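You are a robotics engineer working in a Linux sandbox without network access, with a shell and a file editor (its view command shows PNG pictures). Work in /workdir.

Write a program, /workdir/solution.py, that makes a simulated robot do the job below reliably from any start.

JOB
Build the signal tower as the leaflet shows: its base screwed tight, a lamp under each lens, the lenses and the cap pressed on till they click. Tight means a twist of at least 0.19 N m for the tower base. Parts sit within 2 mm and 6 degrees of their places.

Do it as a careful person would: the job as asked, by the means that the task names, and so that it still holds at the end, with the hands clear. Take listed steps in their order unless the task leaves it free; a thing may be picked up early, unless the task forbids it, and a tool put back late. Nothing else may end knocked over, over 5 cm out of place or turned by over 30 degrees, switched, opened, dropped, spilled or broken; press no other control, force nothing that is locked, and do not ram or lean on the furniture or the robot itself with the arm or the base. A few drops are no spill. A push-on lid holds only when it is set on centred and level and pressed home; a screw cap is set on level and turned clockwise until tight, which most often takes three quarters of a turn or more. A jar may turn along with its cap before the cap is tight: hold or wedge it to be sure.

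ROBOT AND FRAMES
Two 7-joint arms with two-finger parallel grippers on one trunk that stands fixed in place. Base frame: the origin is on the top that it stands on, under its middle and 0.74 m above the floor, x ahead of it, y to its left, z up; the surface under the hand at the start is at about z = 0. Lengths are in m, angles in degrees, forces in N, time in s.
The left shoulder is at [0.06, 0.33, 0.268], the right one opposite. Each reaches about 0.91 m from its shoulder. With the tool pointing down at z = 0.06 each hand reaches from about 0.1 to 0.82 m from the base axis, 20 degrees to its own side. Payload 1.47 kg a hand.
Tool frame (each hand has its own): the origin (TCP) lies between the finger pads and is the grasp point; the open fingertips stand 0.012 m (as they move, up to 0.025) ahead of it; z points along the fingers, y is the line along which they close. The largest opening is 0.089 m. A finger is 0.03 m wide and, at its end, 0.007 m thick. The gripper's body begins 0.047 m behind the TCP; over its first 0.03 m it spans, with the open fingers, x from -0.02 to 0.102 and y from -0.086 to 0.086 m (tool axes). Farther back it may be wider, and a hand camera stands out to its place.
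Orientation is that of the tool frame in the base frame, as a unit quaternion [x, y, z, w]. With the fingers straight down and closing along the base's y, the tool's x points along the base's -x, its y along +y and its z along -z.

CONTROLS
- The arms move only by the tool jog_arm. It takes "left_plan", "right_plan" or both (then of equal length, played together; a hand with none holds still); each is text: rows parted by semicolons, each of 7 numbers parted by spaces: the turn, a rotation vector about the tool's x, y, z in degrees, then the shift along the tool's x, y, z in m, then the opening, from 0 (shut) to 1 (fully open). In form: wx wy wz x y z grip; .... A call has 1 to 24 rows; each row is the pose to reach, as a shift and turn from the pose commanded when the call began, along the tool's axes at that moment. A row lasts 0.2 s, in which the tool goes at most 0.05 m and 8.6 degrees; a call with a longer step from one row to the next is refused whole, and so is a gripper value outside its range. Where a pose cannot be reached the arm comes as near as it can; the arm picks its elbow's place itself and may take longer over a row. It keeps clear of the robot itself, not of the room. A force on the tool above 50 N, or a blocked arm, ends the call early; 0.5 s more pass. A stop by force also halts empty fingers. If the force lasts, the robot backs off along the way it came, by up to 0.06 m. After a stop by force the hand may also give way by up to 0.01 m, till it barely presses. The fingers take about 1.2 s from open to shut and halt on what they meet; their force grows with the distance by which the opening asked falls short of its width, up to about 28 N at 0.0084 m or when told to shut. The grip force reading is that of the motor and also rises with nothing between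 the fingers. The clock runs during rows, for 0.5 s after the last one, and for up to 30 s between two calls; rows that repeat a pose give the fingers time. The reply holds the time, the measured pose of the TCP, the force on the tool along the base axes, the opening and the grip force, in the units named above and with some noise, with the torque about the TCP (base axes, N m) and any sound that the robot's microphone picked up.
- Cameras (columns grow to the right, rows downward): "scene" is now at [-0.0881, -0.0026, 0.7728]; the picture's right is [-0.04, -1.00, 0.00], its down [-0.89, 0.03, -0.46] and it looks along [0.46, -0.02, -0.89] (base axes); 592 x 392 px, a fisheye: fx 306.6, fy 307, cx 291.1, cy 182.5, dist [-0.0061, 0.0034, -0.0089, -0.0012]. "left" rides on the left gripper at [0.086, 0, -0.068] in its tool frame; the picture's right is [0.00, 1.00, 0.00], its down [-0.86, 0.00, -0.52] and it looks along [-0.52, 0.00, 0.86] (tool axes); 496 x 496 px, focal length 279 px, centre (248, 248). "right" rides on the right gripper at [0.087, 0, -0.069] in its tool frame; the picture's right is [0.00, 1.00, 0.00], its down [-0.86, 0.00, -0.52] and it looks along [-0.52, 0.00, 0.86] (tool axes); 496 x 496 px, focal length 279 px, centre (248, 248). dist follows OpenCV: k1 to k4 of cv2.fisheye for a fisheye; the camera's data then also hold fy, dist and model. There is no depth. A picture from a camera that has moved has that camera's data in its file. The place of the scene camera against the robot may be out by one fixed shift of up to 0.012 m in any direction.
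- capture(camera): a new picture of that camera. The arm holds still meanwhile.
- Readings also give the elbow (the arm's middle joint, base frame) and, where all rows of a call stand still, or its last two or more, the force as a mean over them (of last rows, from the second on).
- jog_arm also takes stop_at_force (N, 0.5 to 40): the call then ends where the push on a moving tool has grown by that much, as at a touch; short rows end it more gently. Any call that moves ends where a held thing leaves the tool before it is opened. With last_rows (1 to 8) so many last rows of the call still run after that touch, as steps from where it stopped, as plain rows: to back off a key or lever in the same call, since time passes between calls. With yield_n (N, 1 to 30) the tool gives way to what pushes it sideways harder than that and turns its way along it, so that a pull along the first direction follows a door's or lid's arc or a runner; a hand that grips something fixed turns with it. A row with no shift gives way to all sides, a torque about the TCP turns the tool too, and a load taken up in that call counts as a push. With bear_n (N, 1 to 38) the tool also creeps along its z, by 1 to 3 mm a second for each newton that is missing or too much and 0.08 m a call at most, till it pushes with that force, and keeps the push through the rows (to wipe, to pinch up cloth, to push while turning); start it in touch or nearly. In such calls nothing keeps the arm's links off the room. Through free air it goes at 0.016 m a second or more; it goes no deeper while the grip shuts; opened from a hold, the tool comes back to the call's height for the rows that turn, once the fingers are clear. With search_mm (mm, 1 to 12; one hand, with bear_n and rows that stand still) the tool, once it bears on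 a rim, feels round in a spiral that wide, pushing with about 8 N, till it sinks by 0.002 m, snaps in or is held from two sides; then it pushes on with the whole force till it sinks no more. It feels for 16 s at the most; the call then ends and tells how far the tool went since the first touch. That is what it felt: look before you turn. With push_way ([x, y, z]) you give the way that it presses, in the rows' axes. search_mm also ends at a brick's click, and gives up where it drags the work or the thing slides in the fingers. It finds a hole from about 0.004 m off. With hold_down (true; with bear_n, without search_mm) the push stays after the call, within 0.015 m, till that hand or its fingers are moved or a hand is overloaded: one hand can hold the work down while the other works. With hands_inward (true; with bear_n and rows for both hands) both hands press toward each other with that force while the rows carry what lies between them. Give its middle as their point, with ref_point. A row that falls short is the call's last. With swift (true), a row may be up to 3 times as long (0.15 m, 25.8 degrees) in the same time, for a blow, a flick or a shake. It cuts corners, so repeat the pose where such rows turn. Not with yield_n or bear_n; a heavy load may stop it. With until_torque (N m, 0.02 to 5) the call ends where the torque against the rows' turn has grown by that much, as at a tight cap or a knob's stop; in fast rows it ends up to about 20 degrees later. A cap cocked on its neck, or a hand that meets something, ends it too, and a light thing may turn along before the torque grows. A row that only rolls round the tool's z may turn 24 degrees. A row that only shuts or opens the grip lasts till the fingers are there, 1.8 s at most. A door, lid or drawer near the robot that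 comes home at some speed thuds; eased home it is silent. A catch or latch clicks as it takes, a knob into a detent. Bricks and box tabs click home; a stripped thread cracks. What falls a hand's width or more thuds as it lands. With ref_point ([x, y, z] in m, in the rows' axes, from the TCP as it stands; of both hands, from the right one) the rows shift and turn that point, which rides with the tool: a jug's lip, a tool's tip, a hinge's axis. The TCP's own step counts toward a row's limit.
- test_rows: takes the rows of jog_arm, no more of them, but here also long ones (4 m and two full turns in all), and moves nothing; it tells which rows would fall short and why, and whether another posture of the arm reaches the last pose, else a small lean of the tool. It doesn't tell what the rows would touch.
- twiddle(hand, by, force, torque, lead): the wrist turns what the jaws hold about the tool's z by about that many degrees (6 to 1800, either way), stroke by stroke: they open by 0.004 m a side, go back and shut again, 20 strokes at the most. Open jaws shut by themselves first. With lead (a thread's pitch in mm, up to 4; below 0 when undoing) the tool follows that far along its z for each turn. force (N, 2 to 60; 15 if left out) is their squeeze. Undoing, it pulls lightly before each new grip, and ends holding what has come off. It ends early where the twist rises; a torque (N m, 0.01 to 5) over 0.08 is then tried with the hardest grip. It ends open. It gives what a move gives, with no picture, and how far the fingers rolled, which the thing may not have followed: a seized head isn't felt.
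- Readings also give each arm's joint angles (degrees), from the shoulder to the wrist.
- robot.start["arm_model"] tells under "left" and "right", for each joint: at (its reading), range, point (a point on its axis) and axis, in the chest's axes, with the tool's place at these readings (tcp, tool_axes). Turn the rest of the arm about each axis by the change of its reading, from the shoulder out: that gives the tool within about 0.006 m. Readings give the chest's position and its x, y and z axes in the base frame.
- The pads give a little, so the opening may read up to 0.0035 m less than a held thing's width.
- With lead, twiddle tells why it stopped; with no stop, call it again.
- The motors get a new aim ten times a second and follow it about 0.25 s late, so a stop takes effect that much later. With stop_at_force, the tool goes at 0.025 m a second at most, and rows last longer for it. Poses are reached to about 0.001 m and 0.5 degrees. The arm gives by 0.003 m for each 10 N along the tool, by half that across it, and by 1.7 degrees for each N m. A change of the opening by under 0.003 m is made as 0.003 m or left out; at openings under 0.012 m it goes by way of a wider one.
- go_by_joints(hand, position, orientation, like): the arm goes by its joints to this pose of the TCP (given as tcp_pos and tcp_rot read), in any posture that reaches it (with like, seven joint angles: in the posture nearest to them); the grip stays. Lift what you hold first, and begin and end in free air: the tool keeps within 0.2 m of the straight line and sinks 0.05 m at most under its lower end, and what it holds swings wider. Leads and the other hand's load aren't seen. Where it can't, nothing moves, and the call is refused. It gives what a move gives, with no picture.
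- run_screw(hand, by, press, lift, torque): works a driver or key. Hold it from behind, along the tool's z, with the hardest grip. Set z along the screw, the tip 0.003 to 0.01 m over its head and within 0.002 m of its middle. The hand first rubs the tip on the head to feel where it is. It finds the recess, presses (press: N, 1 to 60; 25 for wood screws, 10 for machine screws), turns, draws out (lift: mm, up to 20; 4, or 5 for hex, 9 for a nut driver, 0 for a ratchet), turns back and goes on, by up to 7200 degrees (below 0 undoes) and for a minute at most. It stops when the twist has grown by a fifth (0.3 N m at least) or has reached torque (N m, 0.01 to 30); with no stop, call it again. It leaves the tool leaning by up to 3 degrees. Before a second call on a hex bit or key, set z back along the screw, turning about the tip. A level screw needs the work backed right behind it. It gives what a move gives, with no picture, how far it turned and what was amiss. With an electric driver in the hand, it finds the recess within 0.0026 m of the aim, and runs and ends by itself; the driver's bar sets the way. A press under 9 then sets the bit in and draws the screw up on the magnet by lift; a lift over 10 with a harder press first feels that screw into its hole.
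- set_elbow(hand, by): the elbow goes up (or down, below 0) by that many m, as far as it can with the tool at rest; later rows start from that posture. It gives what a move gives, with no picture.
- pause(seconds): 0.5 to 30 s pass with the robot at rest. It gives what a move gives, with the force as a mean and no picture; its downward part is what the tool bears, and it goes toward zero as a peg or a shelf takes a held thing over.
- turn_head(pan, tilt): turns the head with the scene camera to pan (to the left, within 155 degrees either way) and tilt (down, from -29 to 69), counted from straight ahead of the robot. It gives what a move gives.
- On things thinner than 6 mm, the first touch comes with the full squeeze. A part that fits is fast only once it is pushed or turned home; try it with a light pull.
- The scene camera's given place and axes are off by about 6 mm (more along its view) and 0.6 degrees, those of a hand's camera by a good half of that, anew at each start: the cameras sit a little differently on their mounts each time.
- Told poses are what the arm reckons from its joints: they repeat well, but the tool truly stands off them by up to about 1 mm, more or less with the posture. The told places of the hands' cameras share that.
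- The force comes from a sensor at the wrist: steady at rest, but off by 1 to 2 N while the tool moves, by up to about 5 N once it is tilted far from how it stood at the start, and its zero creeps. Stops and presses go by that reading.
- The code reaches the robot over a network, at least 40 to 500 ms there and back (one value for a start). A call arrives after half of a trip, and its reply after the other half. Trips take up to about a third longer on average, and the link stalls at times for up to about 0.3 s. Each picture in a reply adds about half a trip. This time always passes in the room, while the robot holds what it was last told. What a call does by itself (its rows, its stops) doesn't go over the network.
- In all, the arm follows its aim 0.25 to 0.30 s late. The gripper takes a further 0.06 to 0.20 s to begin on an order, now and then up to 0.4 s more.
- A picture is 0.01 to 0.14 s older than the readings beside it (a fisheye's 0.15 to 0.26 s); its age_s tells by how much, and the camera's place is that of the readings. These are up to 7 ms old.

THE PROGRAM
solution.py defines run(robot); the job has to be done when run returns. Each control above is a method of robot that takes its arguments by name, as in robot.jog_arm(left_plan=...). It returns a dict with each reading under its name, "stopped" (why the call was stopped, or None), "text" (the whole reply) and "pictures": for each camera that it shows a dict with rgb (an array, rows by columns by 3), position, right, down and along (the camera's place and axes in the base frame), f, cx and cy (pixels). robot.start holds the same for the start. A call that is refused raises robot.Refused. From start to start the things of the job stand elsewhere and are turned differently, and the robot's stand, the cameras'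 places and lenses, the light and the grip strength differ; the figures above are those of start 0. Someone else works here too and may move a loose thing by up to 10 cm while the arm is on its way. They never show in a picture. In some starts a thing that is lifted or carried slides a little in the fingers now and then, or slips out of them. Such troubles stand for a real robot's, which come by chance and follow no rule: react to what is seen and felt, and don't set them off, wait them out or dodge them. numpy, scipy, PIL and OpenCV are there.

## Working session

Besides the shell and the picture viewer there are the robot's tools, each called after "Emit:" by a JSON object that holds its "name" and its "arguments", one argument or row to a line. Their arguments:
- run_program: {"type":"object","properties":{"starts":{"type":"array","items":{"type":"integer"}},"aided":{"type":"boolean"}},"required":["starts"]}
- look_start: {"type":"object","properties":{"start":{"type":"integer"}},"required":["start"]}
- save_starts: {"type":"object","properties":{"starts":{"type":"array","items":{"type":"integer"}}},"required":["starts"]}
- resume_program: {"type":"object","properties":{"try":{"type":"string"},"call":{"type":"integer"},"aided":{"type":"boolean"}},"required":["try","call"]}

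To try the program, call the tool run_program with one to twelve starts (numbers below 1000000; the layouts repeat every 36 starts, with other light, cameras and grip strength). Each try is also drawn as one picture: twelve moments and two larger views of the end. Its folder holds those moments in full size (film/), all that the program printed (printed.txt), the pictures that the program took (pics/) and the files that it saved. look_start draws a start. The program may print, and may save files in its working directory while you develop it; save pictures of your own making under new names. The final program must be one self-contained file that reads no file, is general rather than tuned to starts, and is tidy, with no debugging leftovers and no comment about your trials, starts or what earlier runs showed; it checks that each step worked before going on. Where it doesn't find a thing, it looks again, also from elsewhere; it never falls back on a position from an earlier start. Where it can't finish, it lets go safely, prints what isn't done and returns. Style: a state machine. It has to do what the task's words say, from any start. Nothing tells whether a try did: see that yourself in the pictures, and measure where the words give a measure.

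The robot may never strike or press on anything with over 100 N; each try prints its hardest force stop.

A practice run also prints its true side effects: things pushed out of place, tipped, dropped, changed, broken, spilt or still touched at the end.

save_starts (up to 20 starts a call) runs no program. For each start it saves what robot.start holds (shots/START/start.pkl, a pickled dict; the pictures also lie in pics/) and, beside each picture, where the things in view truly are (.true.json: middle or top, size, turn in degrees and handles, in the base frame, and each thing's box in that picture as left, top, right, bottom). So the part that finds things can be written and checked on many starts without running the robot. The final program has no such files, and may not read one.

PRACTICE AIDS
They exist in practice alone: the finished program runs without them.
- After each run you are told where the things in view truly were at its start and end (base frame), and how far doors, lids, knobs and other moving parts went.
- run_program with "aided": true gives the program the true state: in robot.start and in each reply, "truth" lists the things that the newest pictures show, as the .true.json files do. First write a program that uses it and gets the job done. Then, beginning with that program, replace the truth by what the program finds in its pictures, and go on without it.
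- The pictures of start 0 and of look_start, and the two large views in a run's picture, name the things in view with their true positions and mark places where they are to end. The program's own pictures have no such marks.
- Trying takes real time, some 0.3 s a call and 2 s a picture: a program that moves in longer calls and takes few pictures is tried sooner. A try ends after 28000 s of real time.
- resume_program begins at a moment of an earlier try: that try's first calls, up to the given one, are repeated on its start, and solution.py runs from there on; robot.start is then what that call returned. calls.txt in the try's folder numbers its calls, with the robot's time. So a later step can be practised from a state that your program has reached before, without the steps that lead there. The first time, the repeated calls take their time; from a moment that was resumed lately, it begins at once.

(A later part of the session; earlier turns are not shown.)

View /workdir/tmp/a.png

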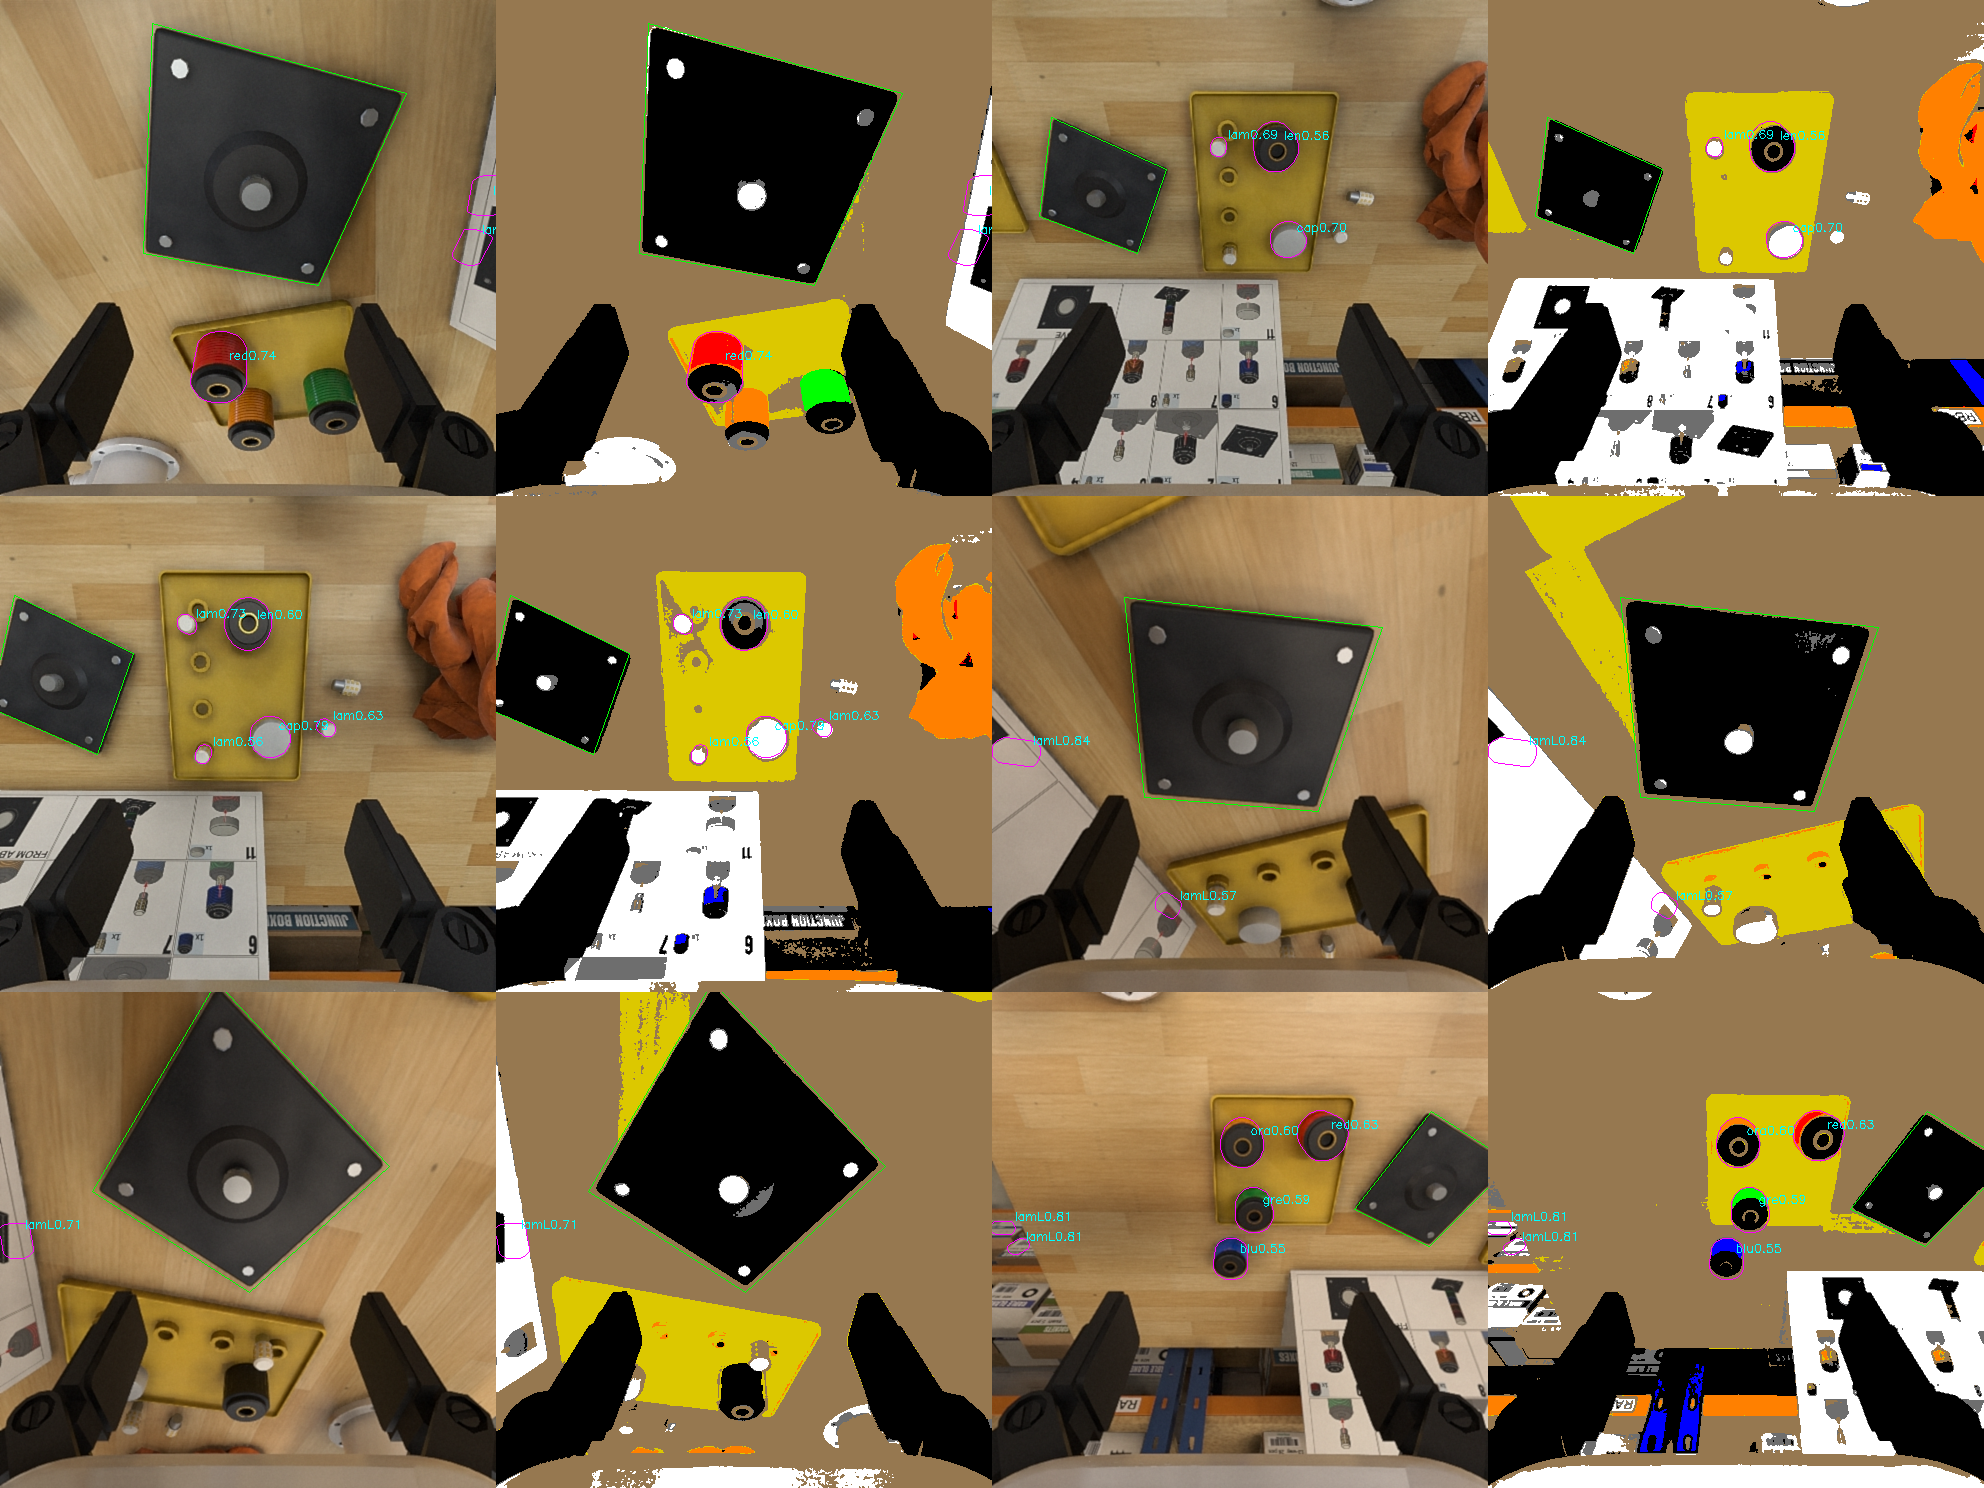

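```bash
cd /workdir && ls -la . src tmp runs
```

```text
.:
total 44
drwxr-xr-x  8 agent agent 4096 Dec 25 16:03 .
drwxr-xr-x 22 root  root  4096 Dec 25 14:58 ..
drwxr-xr-x  2 agent agent 4096 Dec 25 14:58 pics
drwxr-xr-x 17 agent agent 4096 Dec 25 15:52 runs
drwxr-xr-x 38 agent agent 4096 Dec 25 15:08 shots
-rw-r--r--  1 agent agent 5302 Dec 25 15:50 solution.py
drwxr-xr-x  2 agent agent 4096 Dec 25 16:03 src
drwxr-xr-x  3 agent agent 4096 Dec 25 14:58 start0
drwxr-xr-x  2 agent agent 4096 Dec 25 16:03 tmp

runs:
total 68
drwxr-xr-x 17 agent agent 4096 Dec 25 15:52 .
drwxr-xr-x  8 agent agent 4096 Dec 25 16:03 ..
drwxr-xr-x  4 agent agent 4096 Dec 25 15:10 003_start0
drwxr-xr-x  4 agent agent 4096 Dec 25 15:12 004_start0
drwxr-xr-x  4 agent agent 4096 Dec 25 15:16 005_start0
drwxr-xr-x  4 agent agent 4096 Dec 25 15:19 006_start0
drwxr-xr-x  4 agent agent 4096 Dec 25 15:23 007_start0
drwxr-xr-x  4 agent agent 4096 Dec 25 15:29 008_start0
drwxr-xr-x  4 agent agent 4096 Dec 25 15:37 009_start0
drwxr-xr-x  4 agent agent 4096 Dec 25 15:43 010_start0
drwxr-xr-x  4 agent agent 4096 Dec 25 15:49 011_start0
drwxr-xr-x  4 agent agent 4096 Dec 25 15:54 012_start13
drwxr-xr-x  4 agent agent 4096 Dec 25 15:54 012_start2
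drwxr-xr-x  4 agent agent 4096 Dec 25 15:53 012_start22
drwxr-xr-x  4 agent agent 4096 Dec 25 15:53 012_start29
drwxr-xr-x  4 agent agent 4096 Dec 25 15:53 012_start4
drwxr-xr-x  4 agent agent 4096 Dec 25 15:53 012_start8

src:
total 32
drwxr-xr-x 2 agent agent  4096 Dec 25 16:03 .
drwxr-xr-x 8 agent agent  4096 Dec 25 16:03 ..
-rw-r--r-- 1 agent agent 22287 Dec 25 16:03 vision.py

tmp:
total 23324
drwxr-xr-x 2 agent agent    4096 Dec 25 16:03 .
drwxr-xr-x 8 agent agent    4096 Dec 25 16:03 ..
-rw-r--r-- 1 agent agent 2319918 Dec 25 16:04 a.png
-rw-r--r-- 1 agent agent 3161869 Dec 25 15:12 b.png
-rw-r--r-- 1 agent agent    2358 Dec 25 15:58 ba.py
-rw-r--r-- 1 agent agent    1555 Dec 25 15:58 col.py
-rw-r--r-- 1 agent agent     687 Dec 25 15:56 k2.py
-rw-r--r-- 1 agent agent    1572 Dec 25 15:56 kin.py
-rw-r--r-- 1 agent agent 4494569 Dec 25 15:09 lf.png
-rw-r--r-- 1 agent agent    3786 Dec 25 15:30 lib0.py
-rw-r--r-- 1 agent agent     440 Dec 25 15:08 mont.py
-rw-r--r-- 1 agent agent 4544304 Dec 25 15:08 sc0.png
-rw-r--r-- 1 agent agent 4633885 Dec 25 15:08 sc1.png
-rw-r--r-- 1 agent agent 4677390 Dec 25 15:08 sc2.png
-rw-r--r-- 1 agent agent     732 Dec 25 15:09 tab.py
-rw-r--r-- 1 agent agent    2291 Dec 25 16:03 tv.py
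```

```bash
cd /workdir && cat src/vision.py
```

```text
"""Builds the signal tower: base, four times a lamp and a lens, then the cap.

Lengths are in m, angles in degrees, forces in N; places are in the robot's base frame.
"""
from dataclasses import dataclass, field

import cv2
import numpy as np
from scipy import ndimage
from scipy.optimize import least_squares
from scipy.spatial.transform import Rotation

# ---------------------------------------------------------------------------- the kit

LEAFLET = ("base", "lamp", "green", "lamp", "blue", "lamp", "orange", "lamp", "red", "cap")

UP = np.array([0.0, 0.0, 1.0])
PLATE_HALF, PLATE_TOP, STUD_RADIUS, STUD_TOP = 0.070, 0.014, 0.009, 0.034
BOLT_CIRCLE, BOLT_RADIUS, BOLT_TOP = 0.0764, 0.0047, 0.016
RING_RADIUS = 0.0089
TRAY_FLOOR, TRAY_RIM = 0.004, 0.013

# What a pixel shows.
WOOD, YELLOW, DARK, GREY, WHITE, GREEN, BLUE, RED, ORANGE, UNSEEN = range(10)
WALL_KINDS = {DARK: "base", GREEN: "green", BLUE: "blue", RED: "red", ORANGE: "orange"}

# How well each sort of pixel (columns, as above) agrees with each surface of a part (rows).
NOTHING, BLACK, WALL, PLAIN, LEDS, METAL, MIXED = range(7)
AGREEMENT = np.float32([
    [0, 0, 0, 0, 0, 0, 0, 0, 0, 0],
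    [-1, -1, 1, 0.7, -1, -1, -1, -1, -1, 0],
    [-1, -1, 0.8, 0, -1, 1, 1, 1, 1, 0],
    [-1, -1.5, -0.5, 0.7, 1, -1, -1, -1, -1, 0],
    [0, 0.1, -0.3, 0.7, 0.8, -1, -1, -1, -0.3, 0],
    [-0.7, -1, 0.5, 1, 0.8, -1, -1, -1, -1, 0],
    [0.5, 0.5, 0.5, 0.5, 0, 0, 0, 0, 0.5, 0]])


@dataclass(frozen=True)
class Shape:
    """A round part; each section is (from, to, radius, side, lower face, upper face)."""
    height: float
    radius: float
    sections: tuple
    outline: tuple          # (height, radius) of the circles that span its outline


SHAPES = {
    "base": Shape(0.040, 0.025, ((0, 0.034, 0.025, WALL, BLACK, BLACK),
                                 (0.034, 0.040, 0.021, BLACK, BLACK, BLACK)),
                  ((0, 0.025), (0.034, 0.025), (0.040, 0.020))),
    "lens": Shape(0.044, 0.025, ((0, 0.033, 0.025, WALL, WALL, BLACK),
                                 (0.033, 0.038, 0.025, BLACK, BLACK, BLACK),
                                 (0.038, 0.044, 0.021, BLACK, BLACK, BLACK)),
                  ((0, 0.025), (0.038, 0.025), (0.044, 0.020))),
    "lamp": Shape(0.032, 0.009, ((0, 0.010, 0.0065, METAL, METAL, METAL),
                                 (0.010, 0.029, 0.009, LEDS, PLAIN, PLAIN),
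                                 (0.029, 0.032, 0.0085, PLAIN, PLAIN, PLAIN)),
                  ((0.010, 0.009), (0.030, 0.009), (0.032, 0.0075))),
    "cap": Shape(0.020, 0.025, ((0, 0.020, 0.025, METAL, PLAIN, PLAIN),),
                 ((0, 0.025), (0.018, 0.025), (0.020, 0.023))),
}


def heading(angle):
    """The level unit vector at this azimuth."""
    return np.array([np.cos(np.radians(angle)), np.sin(np.radians(angle)), 0.0])


def azimuth(vector):
    return float(np.degrees(np.arctan2(vector[1], vector[0])))


def wrap(angle):
    return (angle + 180.0) % 360.0 - 180.0


def apart(a, b):
    """The level distance between two places."""
    return float(np.hypot(a[0] - b[0], a[1] - b[1]))


def circle(centre, radius, axis=UP, count=48):
    a = np.cross(axis, [1.0, 0, 0] if abs(axis[0]) < 0.7 else [0, 1.0, 0])
    a /= np.linalg.norm(a)
    turn = np.linspace(0, 2 * np.pi, count, endpoint=False)[:, None]
    return centre + radius * (np.cos(turn) * a + np.sin(turn) * np.cross(axis, a))


@dataclass(eq=False)
class Part:
    kind: str
    centre: np.ndarray
    axis: np.ndarray = field(default_factory=UP.copy)       # from its bottom to its top
    quality: float = 1.0
    wall: np.ndarray = field(default_factory=lambda: np.zeros(10))      # pixels seen of each sort

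    @property
    def family(self):
        return self.kind if self.kind in ("lamp", "cap") else "socket"

    @property
    def shape(self):
        return SHAPES.get(self.kind, SHAPES["lens"])

    @property
    def upright(self):
        return self.axis[2] > 0.7

    @property
    def lying(self):
        return abs(self.axis[2]) <= 0.7

    @property
    def half_height(self):
        return self.shape.radius if self.lying else self.shape.height / 2

    def at(self, height):
        """The point on its axis at this height above its own bottom."""
        return self.centre + self.axis * (height - self.shape.height / 2)

    def moved(self, centre, axis=None):
        return Part(self.kind, np.array(centre, float), self.axis if axis is None else axis,
                    self.quality, self.wall)

    def outline(self):
        return np.vstack([circle(self.at(h), r, self.axis) for h, r in self.shape.outline])


@dataclass
class Foot:
    centre: np.ndarray      # on the table, under the stud
    turn: float

    def corners(self, radius, z):
        return np.array([self.centre + radius * heading(self.turn + 45 + 90 * k) + z * UP
                         for k in range(4)])

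    def bolts(self):
        return self.corners(BOLT_CIRCLE, BOLT_TOP)

    def plate(self):
        return self.corners(PLATE_HALF * np.sqrt(2), PLATE_TOP)


# ---------------------------------------------------------------------------- pictures

PEDESTALS = {"left": np.array([0.06, 0.33, 0.0]), "right": np.array([0.06, -0.33, 0.0])}
PEDESTAL_RADIUS, TRUNK_RADIUS = 0.066, 0.062
FINGER_ROW, PALM_ROW, HELD_ROW = 268, 425, 235

# Mixes of red, green and blue in which an edge stands out.
BRIGHTNESS = np.float32([0.33, 0.33, 0.33])
NEUTRALITY = np.float32([-0.75, 0.0, 1.0])
BRASS = np.float32([0.7, 0.3, -0.4])


def classify(rgb):
    """Sorts the pixels by colour, with the table's own brightness as the measure."""
    image = cv2.GaussianBlur(rgb.astype(np.float32), (0, 0), 0.6) + 1
    r, g, b = image.transpose(2, 0, 1)
    top = image.max(axis=2)
    saturation = 1 - image.min(axis=2) / top
    warm = (saturation > 0.3) & (r >= g) & (g > 0.66 * r) & (g > b)
    light = top / (np.percentile(r[warm], 60) if warm.sum() > 2000 else 165.0)
    neutral = saturation < 0.26
    tests = [(light < 0.16, DARK),
             (g > 1.35 * np.maximum(r, b), GREEN),
             ((b > 1.6 * r) & (b > 1.3 * g), BLUE),
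             ((g < 0.33 * r) & (b < 0.45 * r), RED),
             ((light < 0.3) | ((light < 0.45) & (saturation < 0.45)), DARK),
             ((g < 0.66 * r) & (b < 0.36 * r), ORANGE),
             (neutral & (light < 0.72), GREY),
             (neutral, WHITE),
             (b < 0.38 * r, YELLOW)]
    return np.select(*zip(*tests), WOOD).astype(np.uint8)


class View:
    """A hand camera's picture, with the camera's place corrected for how it sits on its mount."""

    def __init__(self, picture, mount, gap, holding=False):
        self.picture = picture
        self.rgb = np.asarray(picture["rgb"])
        self.f = picture["f"]
        self.middle = np.array([picture["cx"], picture["cy"]]) - 0.5
        axes = np.column_stack([picture["right"], picture["down"], picture["along"]])
        self.told_axes = Rotation.from_matrix(axes).as_matrix()
        self.set_mount(mount)
        rows, columns = np.indices(self.rgb.shape[:2])
        aside = np.abs(columns - self.middle[0])
        self.hand = (rows > PALM_ROW) | ((rows > FINGER_ROW) & (aside > self.f * gap / 0.28 - 8))
        if holding:
            self.hand |= (rows > HELD_ROW) & (aside < self.f * gap / 0.2 + 10)
        self.sorts = classify(self.rgb)

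    def set_mount(self, mount):
        self.origin = self.picture["position"] + self.told_axes @ mount[:3]
        self.axes = self.told_axes @ Rotation.from_rotvec(mount[3:]).as_matrix()

    def project(self, points):
        local = (np.asarray(points) - self.origin) @ self.axes
        return local[..., :2] / np.maximum(local[..., 2:], 0.01) * self.f + self.middle

    def locate(self, pixels, z):
        """Where the rays through these pixels meet the level plane at z."""
        flat = (np.asarray(pixels, float) - self.middle) / self.f
        rays = np.concatenate([flat, np.ones_like(flat[..., :1])], axis=-1) @ self.axes.T
        return self.origin + rays * (z - self.origin[2]) / np.minimum(rays[..., 2:], -0.05)

    def scale(self, point):
        """Pixels per metre at this point."""
        return self.f / max((point - self.origin) @ self.axes[:, 2], 0.01)

    def shows(self, points):
        """For each point, whether it lies in the picture and clear of the hand."""
        u, v = np.round(self.project(points)).astype(int).T
        rows, columns = self.hand.shape
        inside = (u > 1) & (u < columns - 2) & (v > 1) & (v < rows - 2)
        return inside & ~self.hand[v.clip(0, rows - 1), u.clip(0, columns - 1)]

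    def sample(self, image, points):
        u, v = np.moveaxis(self.project(points), -1, 0)
        return ndimage.map_coordinates(image, [v, u], order=0, mode="nearest")

    def cover(self, points, grow=0):
        """The pixels within the hull of these points."""
        mask = np.zeros(self.hand.shape, np.uint8)
        fill_hull(mask, self.project(points), 1)
        return (cv2.dilate(mask, disc(grow)) if grow else mask) > 0


def disc(radius):
    size = 2 * int(round(radius)) + 1
    return cv2.getStructuringElement(cv2.MORPH_ELLIPSE, (size, size))


def fill_hull(image, pixels, value):
    hull = cv2.convexHull(np.round(np.clip(pixels, -5000, 5000) * 16).astype(np.int32))
    cv2.fillConvexPoly(image, hull, int(value), shift=4)


def column(centre, radius, top):
    """Points that span an upright cylinder on the table."""
    foot = np.array([centre[0], centre[1], 0.0])
    return np.vstack([circle(foot, radius), circle(foot + top * UP, radius)])


# ---------------------------------------------------------------------------- fine measures

def trace(view, points, colour, reach, ridge=False):
    """Finds the edge (or thin line) of a convex figure near where its points project.

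    Returns the edge's pixels and its outward normals.
    """
    hull = cv2.convexHull(view.project(points).astype(np.float32))[:, 0].astype(float)
    hull = np.vstack([hull, hull[:1]])
    along = np.r_[0, np.cumsum(np.linalg.norm(np.diff(hull, axis=0), axis=1))]
    stations = np.linspace(0, along[-1], 72, endpoint=False)
    guess = np.column_stack([np.interp(stations, along, hull[:, k]) for k in range(2)])
    tangents = np.roll(guess, -1, axis=0) - np.roll(guess, 1, axis=0)
    normals = tangents[:, ::-1] * [1, -1] / (np.linalg.norm(tangents, axis=1)[:, None] + 1e-9)
    normals *= np.sign(np.sum(normals * (guess - guess.mean(axis=0))))

    step, pad = 0.2, 20
    offsets = np.arange(-int(reach / step) - pad, int(reach / step) + pad + 1) * step
    u, v = np.moveaxis(guess[:, None] + normals[:, None] * offsets[:, None], -1, 0)
    profiles = ndimage.map_coordinates(view.rgb @ colour, [v, u], order=1, cval=np.nan)
    width = max(0.8, along[-1] / 100) if ridge else 0.8
    response = -ndimage.gaussian_filter1d(profiles, width / step, axis=1, order=2 if ridge else 1)
    response = np.nan_to_num(response[:, pad:-pad], nan=0.0)
    best = response.argmax(axis=1)
    strength = response.max(axis=1)
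    good = (best > 0) & (best < response.shape[1] - 1) & (strength > 0.3 * np.median(strength))
    return (guess + normals * offsets[best + pad][:, None])[good], normals[good]


def misfit(view, points, edge):
    """How far each traced pixel lies outside the figure that these points span."""
    pixels, normals = edge
    return np.sum(pixels * normals, axis=1) - (normals @ view.project(points).T).max(axis=1)


def fit_figure(views, figure, start, colour, ridge=False):
    """Fits figure(parameters) to its edges in all views; returns them and the worst view's match."""
    values = np.array(start, float)
    for reach in (5.0, 3.0, 2.0):
        edges = [trace(view, figure(values), colour, reach, ridge) for view in views]
        if min(len(edge[0]) for edge in edges) < 15:
            return values, 0.0

        def errors(trial):
            points = figure(trial)
            return np.concatenate([misfit(view, points, edge) for view, edge in zip(views, edges)])

        values = least_squares(errors, values, loss="cauchy", f_scale=reach / 5, x_scale=0.001,
                               diff_step=None, max_nfev=20).x
    points = figure(values)
    return values, min(np.sum(np.abs(misfit(view, points, edge)) < 0.8) / 72
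                       for view, edge in zip(views, edges))


def measure(views, part, free_height=False, colour=NEUTRALITY):
    """The part's place to a fraction of a millimetre, or None if the pictures don't bear it out."""
    def posed(values):
        axis = part.axis
        if part.lying:
            axis = heading(azimuth(axis) + np.degrees(values[3] / part.shape.height))
        return part.moved(part.centre + values[:3] * [1, 1, free_height], axis)

    if part.family == "socket" and part.upright:
        values, match = fit_figure(
            views, lambda v: circle(posed(v).at(part.shape.height), RING_RADIUS),
            np.zeros(4), BRASS, ridge=True)
    else:
        values, match = fit_figure(views, lambda v: posed(v).outline(), np.zeros(4), colour)
    found = posed(values)
    found.quality = match
    return found if match > 0.4 else None


def measure_bolts(view, foot):
    """The pixel of each bolt's middle that the view shows, by the bolt's number."""
    found = {}
    for number, bolt in enumerate(foot.bolts()):
        if view.shows(circle(bolt, 1.4 * BOLT_RADIUS, count=8)).all():
            place, match = fit_figure([view], lambda v: circle(np.r_[v, BOLT_TOP], BOLT_RADIUS),
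                                      bolt[:2], BRIGHTNESS)
            if match > 0.7:
                found[number] = view.project(np.r_[place, BOLT_TOP])
    return found


def find_foot(view):
    """The foot, by the bright bolts in the corners of its dark plate; None if it isn't seen."""
    grey = cv2.GaussianBlur(view.rgb @ BRIGHTNESS, (0, 0), 0.8)
    size = BOLT_RADIUS * view.f / (view.origin[2] - BOLT_TOP)
    ground = cv2.morphologyEx(grey, cv2.MORPH_OPEN, disc(1.6 * size + 1))
    dark = np.isin(view.sorts, (DARK, GREY))
    spots = (grey > 1.45 * ground + 8) & (dark | (view.sorts == WHITE)) & ~view.hand
    _, _, boxes, middles = cv2.connectedComponentsWithStats(spots.astype(np.uint8))
    bolts = []
    for box, middle in zip(boxes[1:], middles[1:]):
        place = view.locate(middle, BOLT_TOP)
        expected = cv2.contourArea(view.project(circle(place, BOLT_RADIUS)).astype(np.float32))
        if (0.4 * expected < box[4] < 2.2 * expected + 20
                and view.sample(dark, circle(place, 2.2 * BOLT_RADIUS, count=16)).mean() > 0.7):
            bolts.append(place)
    best, best_score = None, 0.0
    side = BOLT_CIRCLE * np.sqrt(2)
    for a in bolts:
        for b in bolts:
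            if abs(apart(a, b) - side) > 0.005:
                continue
            turn = azimuth(b - a)
            foot = Foot((a + b) / 2 * [1, 1, 0] + side / 2 * heading(turn + 90), turn)
            plate = np.vstack([circle(foot.centre + PLATE_TOP * UP, r) for r in (0.045, 0.062)])
            plate = plate[view.shows(plate)]
            darkness = view.sample(dark, plate).mean() if len(plate) > 20 else 0.0
            hits = sum(min(apart(p, q) for q in bolts) < 0.005 for p in foot.bolts())
            if darkness > (0.5 if hits > 2 else 0.65) and hits + darkness > best_score:
                best, best_score = foot, hits + darkness
    seen = measure_bolts(view, best) if best else {}
    if len(seen) < 2:
        return None

    def errors(v):
        bolts = view.project(Foot(np.r_[v[:2], 0], v[2]).bolts())
        return np.concatenate([bolts[number] - pixel for number, pixel in seen.items()])

    v = least_squares(errors, np.r_[best.centre[:2], best.turn], x_scale=[0.001, 0.001, 1]).x
    return Foot(np.r_[v[:2], 0], v[2])


# ---------------------------------------------------------------------------- finding parts

def draw(view, part, margin=0):
    """The part's surfaces as this view would show them, and the drawing's top left pixel."""
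    height = (view.origin - part.at(0)) @ part.axis
    rims = [(view.project(circle(part.at(s[0]), s[2], part.axis, 24)),
             view.project(circle(part.at(s[1]), s[2], part.axis, 24)), s) for s in part.shape.sections]
    pixels = np.vstack([np.vstack(rim[:2]) for rim in rims])
    corner = np.floor(pixels.min(axis=0)).astype(int) - margin
    size = np.minimum(np.ceil(pixels.max(axis=0)).astype(int) + margin + 1 - corner, 300)
    image = np.zeros(size[::-1], np.uint8)
    for low, high, section in sorted(rims, key=lambda rim: -abs(sum(rim[2][:2]) / 2 - height)):
        fill_hull(image, np.vstack([low, high]) - corner, section[3])
        if height > section[1]:
            fill_hull(image, high - corner, section[5])
        elif height < section[0]:
            fill_hull(image, low - corner, section[4])
    if part.family == "socket" and height > part.shape.height:
        ring = circle(part.at(part.shape.height), RING_RADIUS + 0.001, part.axis, 24)
        fill_hull(image, view.project(ring) - corner, MIXED)
    return image, corner


def window(image, corner, size, blank):
    """A cut from the image, filled up with blank where it runs over the border."""
    return cv2.warpAffine(image, np.float32([[1, 0, -corner[0]], [0, 1, -corner[1]]]),
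                          (int(size[0]), int(size[1])), flags=cv2.INTER_NEAREST, borderValue=blank)


def match(view, sorts, part, reach):
    """Slides the part's drawing over the picture; returns the best score and the part there."""
    drawing, corner = draw(view, part)
    patch = window(sorts, corner - reach, np.array(drawing.shape[::-1]) + 2 * reach, UNSEEN)
    scores = sum(cv2.matchTemplate(AGREEMENT[surface][patch], np.float32(drawing == surface),
                                   cv2.TM_CCORR) for surface in np.unique(drawing) if surface)
    _, score, _, shift = cv2.minMaxLoc(scores)
    found = part.moved(view.locate(view.project(part.centre) + shift - reach, part.centre[2]))
    found.quality = score / AGREEMENT.max(axis=1)[drawing].sum()
    return score, found


def fit_part(view, sorts, kind, pixel, any_posture):
    """The pose of a part of this kind that best explains the picture round a pixel."""
    def attempt(axis):
        part = Part(kind, np.zeros(3), axis)
        part.centre = view.locate(pixel, TRAY_FLOOR / 2 + part.half_height)
        return match(view, sorts, part, int(0.014 * view.scale(part.centre)) + 2)

    score, part = attempt(UP)
    if any_posture:
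        others = [attempt(axis) for axis in [-UP] + [heading(a) for a in range(0, 360, 15)]]
        other_score, other = max(others, key=lambda result: result[0])
        if other_score > 1.08 * score:
            part = other
    return match(view, sorts, part, 3)[1]


def bulky(view):
    """The pixels of big things that are no parts: the leaflet, cloth and the like."""
    found = np.zeros(view.hand.shape, np.uint8)
    rows, columns = np.indices(found.shape)
    places = view.locate(np.dstack([columns, rows]), 0.0)
    distance = np.linalg.norm(places - view.origin, axis=2)
    depth = (places - view.origin) @ view.axes[:, 2]
    area = (depth / view.f) ** 2 * depth / view.origin[2] * (distance < 1.0)
    for sorts in ((WHITE,), (ORANGE, RED)):
        mask = cv2.morphologyEx(np.uint8(np.isin(view.sorts, sorts) & ~view.hand), cv2.MORPH_OPEN, disc(2))
        joined = cv2.morphologyEx(mask, cv2.MORPH_CLOSE, disc(2))
        count, labels = cv2.connectedComponents(joined)
        areas = np.bincount(labels.ravel(), area.ravel(), count)
        for label in np.flatnonzero(areas[1:] > 0.0075) + 1:
            fill_hull(found, np.argwhere(labels == label)[:, ::-1], 1)
    return found > 0


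def find_parts(view, foot, tower_top):
    """All loose parts that the view shows, in whatever posture."""
    sorts = view.sorts.copy()
    rows, columns = np.indices(sorts.shape)
    places = view.locate(np.dstack([columns, rows]), 0.02)
    hidden = view.hand | bulky(view) | (places[..., 0] > 0.62) | (np.abs(places[..., 1]) > 0.68)
    hidden |= np.linalg.norm(places - view.origin, axis=2) > 2.0 * view.origin[2]
    hidden |= view.cover(column((0, 0), TRUNK_RADIUS, 0.15), 2)
    for pedestal in PEDESTALS.values():
        hidden |= view.cover(column(pedestal, PEDESTAL_RADIUS, 0.15), 2)
    if foot:
        hidden |= view.cover(foot.plate(), 3) & np.isin(sorts, (DARK, GREY))
        hidden |= view.cover(column(foot.centre, 0.027 if tower_top > STUD_TOP else 0.011, tower_top), 2)
        for bolt in foot.bolts():
            hidden |= view.cover(circle(bolt, BOLT_RADIUS), 2)
    sorts[hidden] = UNSEEN

    parts = []
    pixel_size = view.f / view.origin[2]
    searches = (("lens", (DARK, GREY, GREEN, BLUE, RED, ORANGE), 0.018),
                ("cap", (GREY, WHITE), 0.015), ("lamp", (GREY, WHITE), 0.006))
    for kind, own, radius in searches:
        share = cv2.GaussianBlur(np.float32(np.isin(sorts, own)), (0, 0), 0.7 * radius * pixel_size)
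        for _ in range(12):
            _, peak, _, pixel = cv2.minMaxLoc(share)
            if peak < 0.4:
                break
            part = fit_part(view, sorts, kind, pixel, False)
            if part.quality < 0.8 or kind == "lamp":
                part = fit_part(view, sorts, kind, pixel, True)
            cv2.circle(share, pixel, int(1.5 * radius * pixel_size), 0, -1)
            body = view.cover(part.outline(), 2)
            around = sorts[view.cover(part.outline(), 6) & ~body]
            if part.quality < 0.5 or np.isin(around, own).mean() > 0.4:
                continue
            if kind == "lens":
                drawing, corner = draw(view, part)
                wall = cv2.erode(np.uint8(drawing == WALL), disc(1), borderValue=0) > 0
                part.wall = np.bincount(window(sorts, corner, drawing.shape[::-1], UNSEEN)[wall],
                                        minlength=10).astype(float)
                part.kind = wall_kind(part.wall)
            parts.append(part)
            sorts[body] = UNSEEN
            share[body] = 0
    return parts


def wall_kind(wall):
    """Tells the base and the lenses apart by the pixels seen of their wall."""
    sort = max(WALL_KINDS, key=lambda s: wall[s] * (0.25 if s == DARK else 1))
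    return WALL_KINDS[sort] if wall[sort] >= (60 if sort == DARK else 15) else "lens"
```

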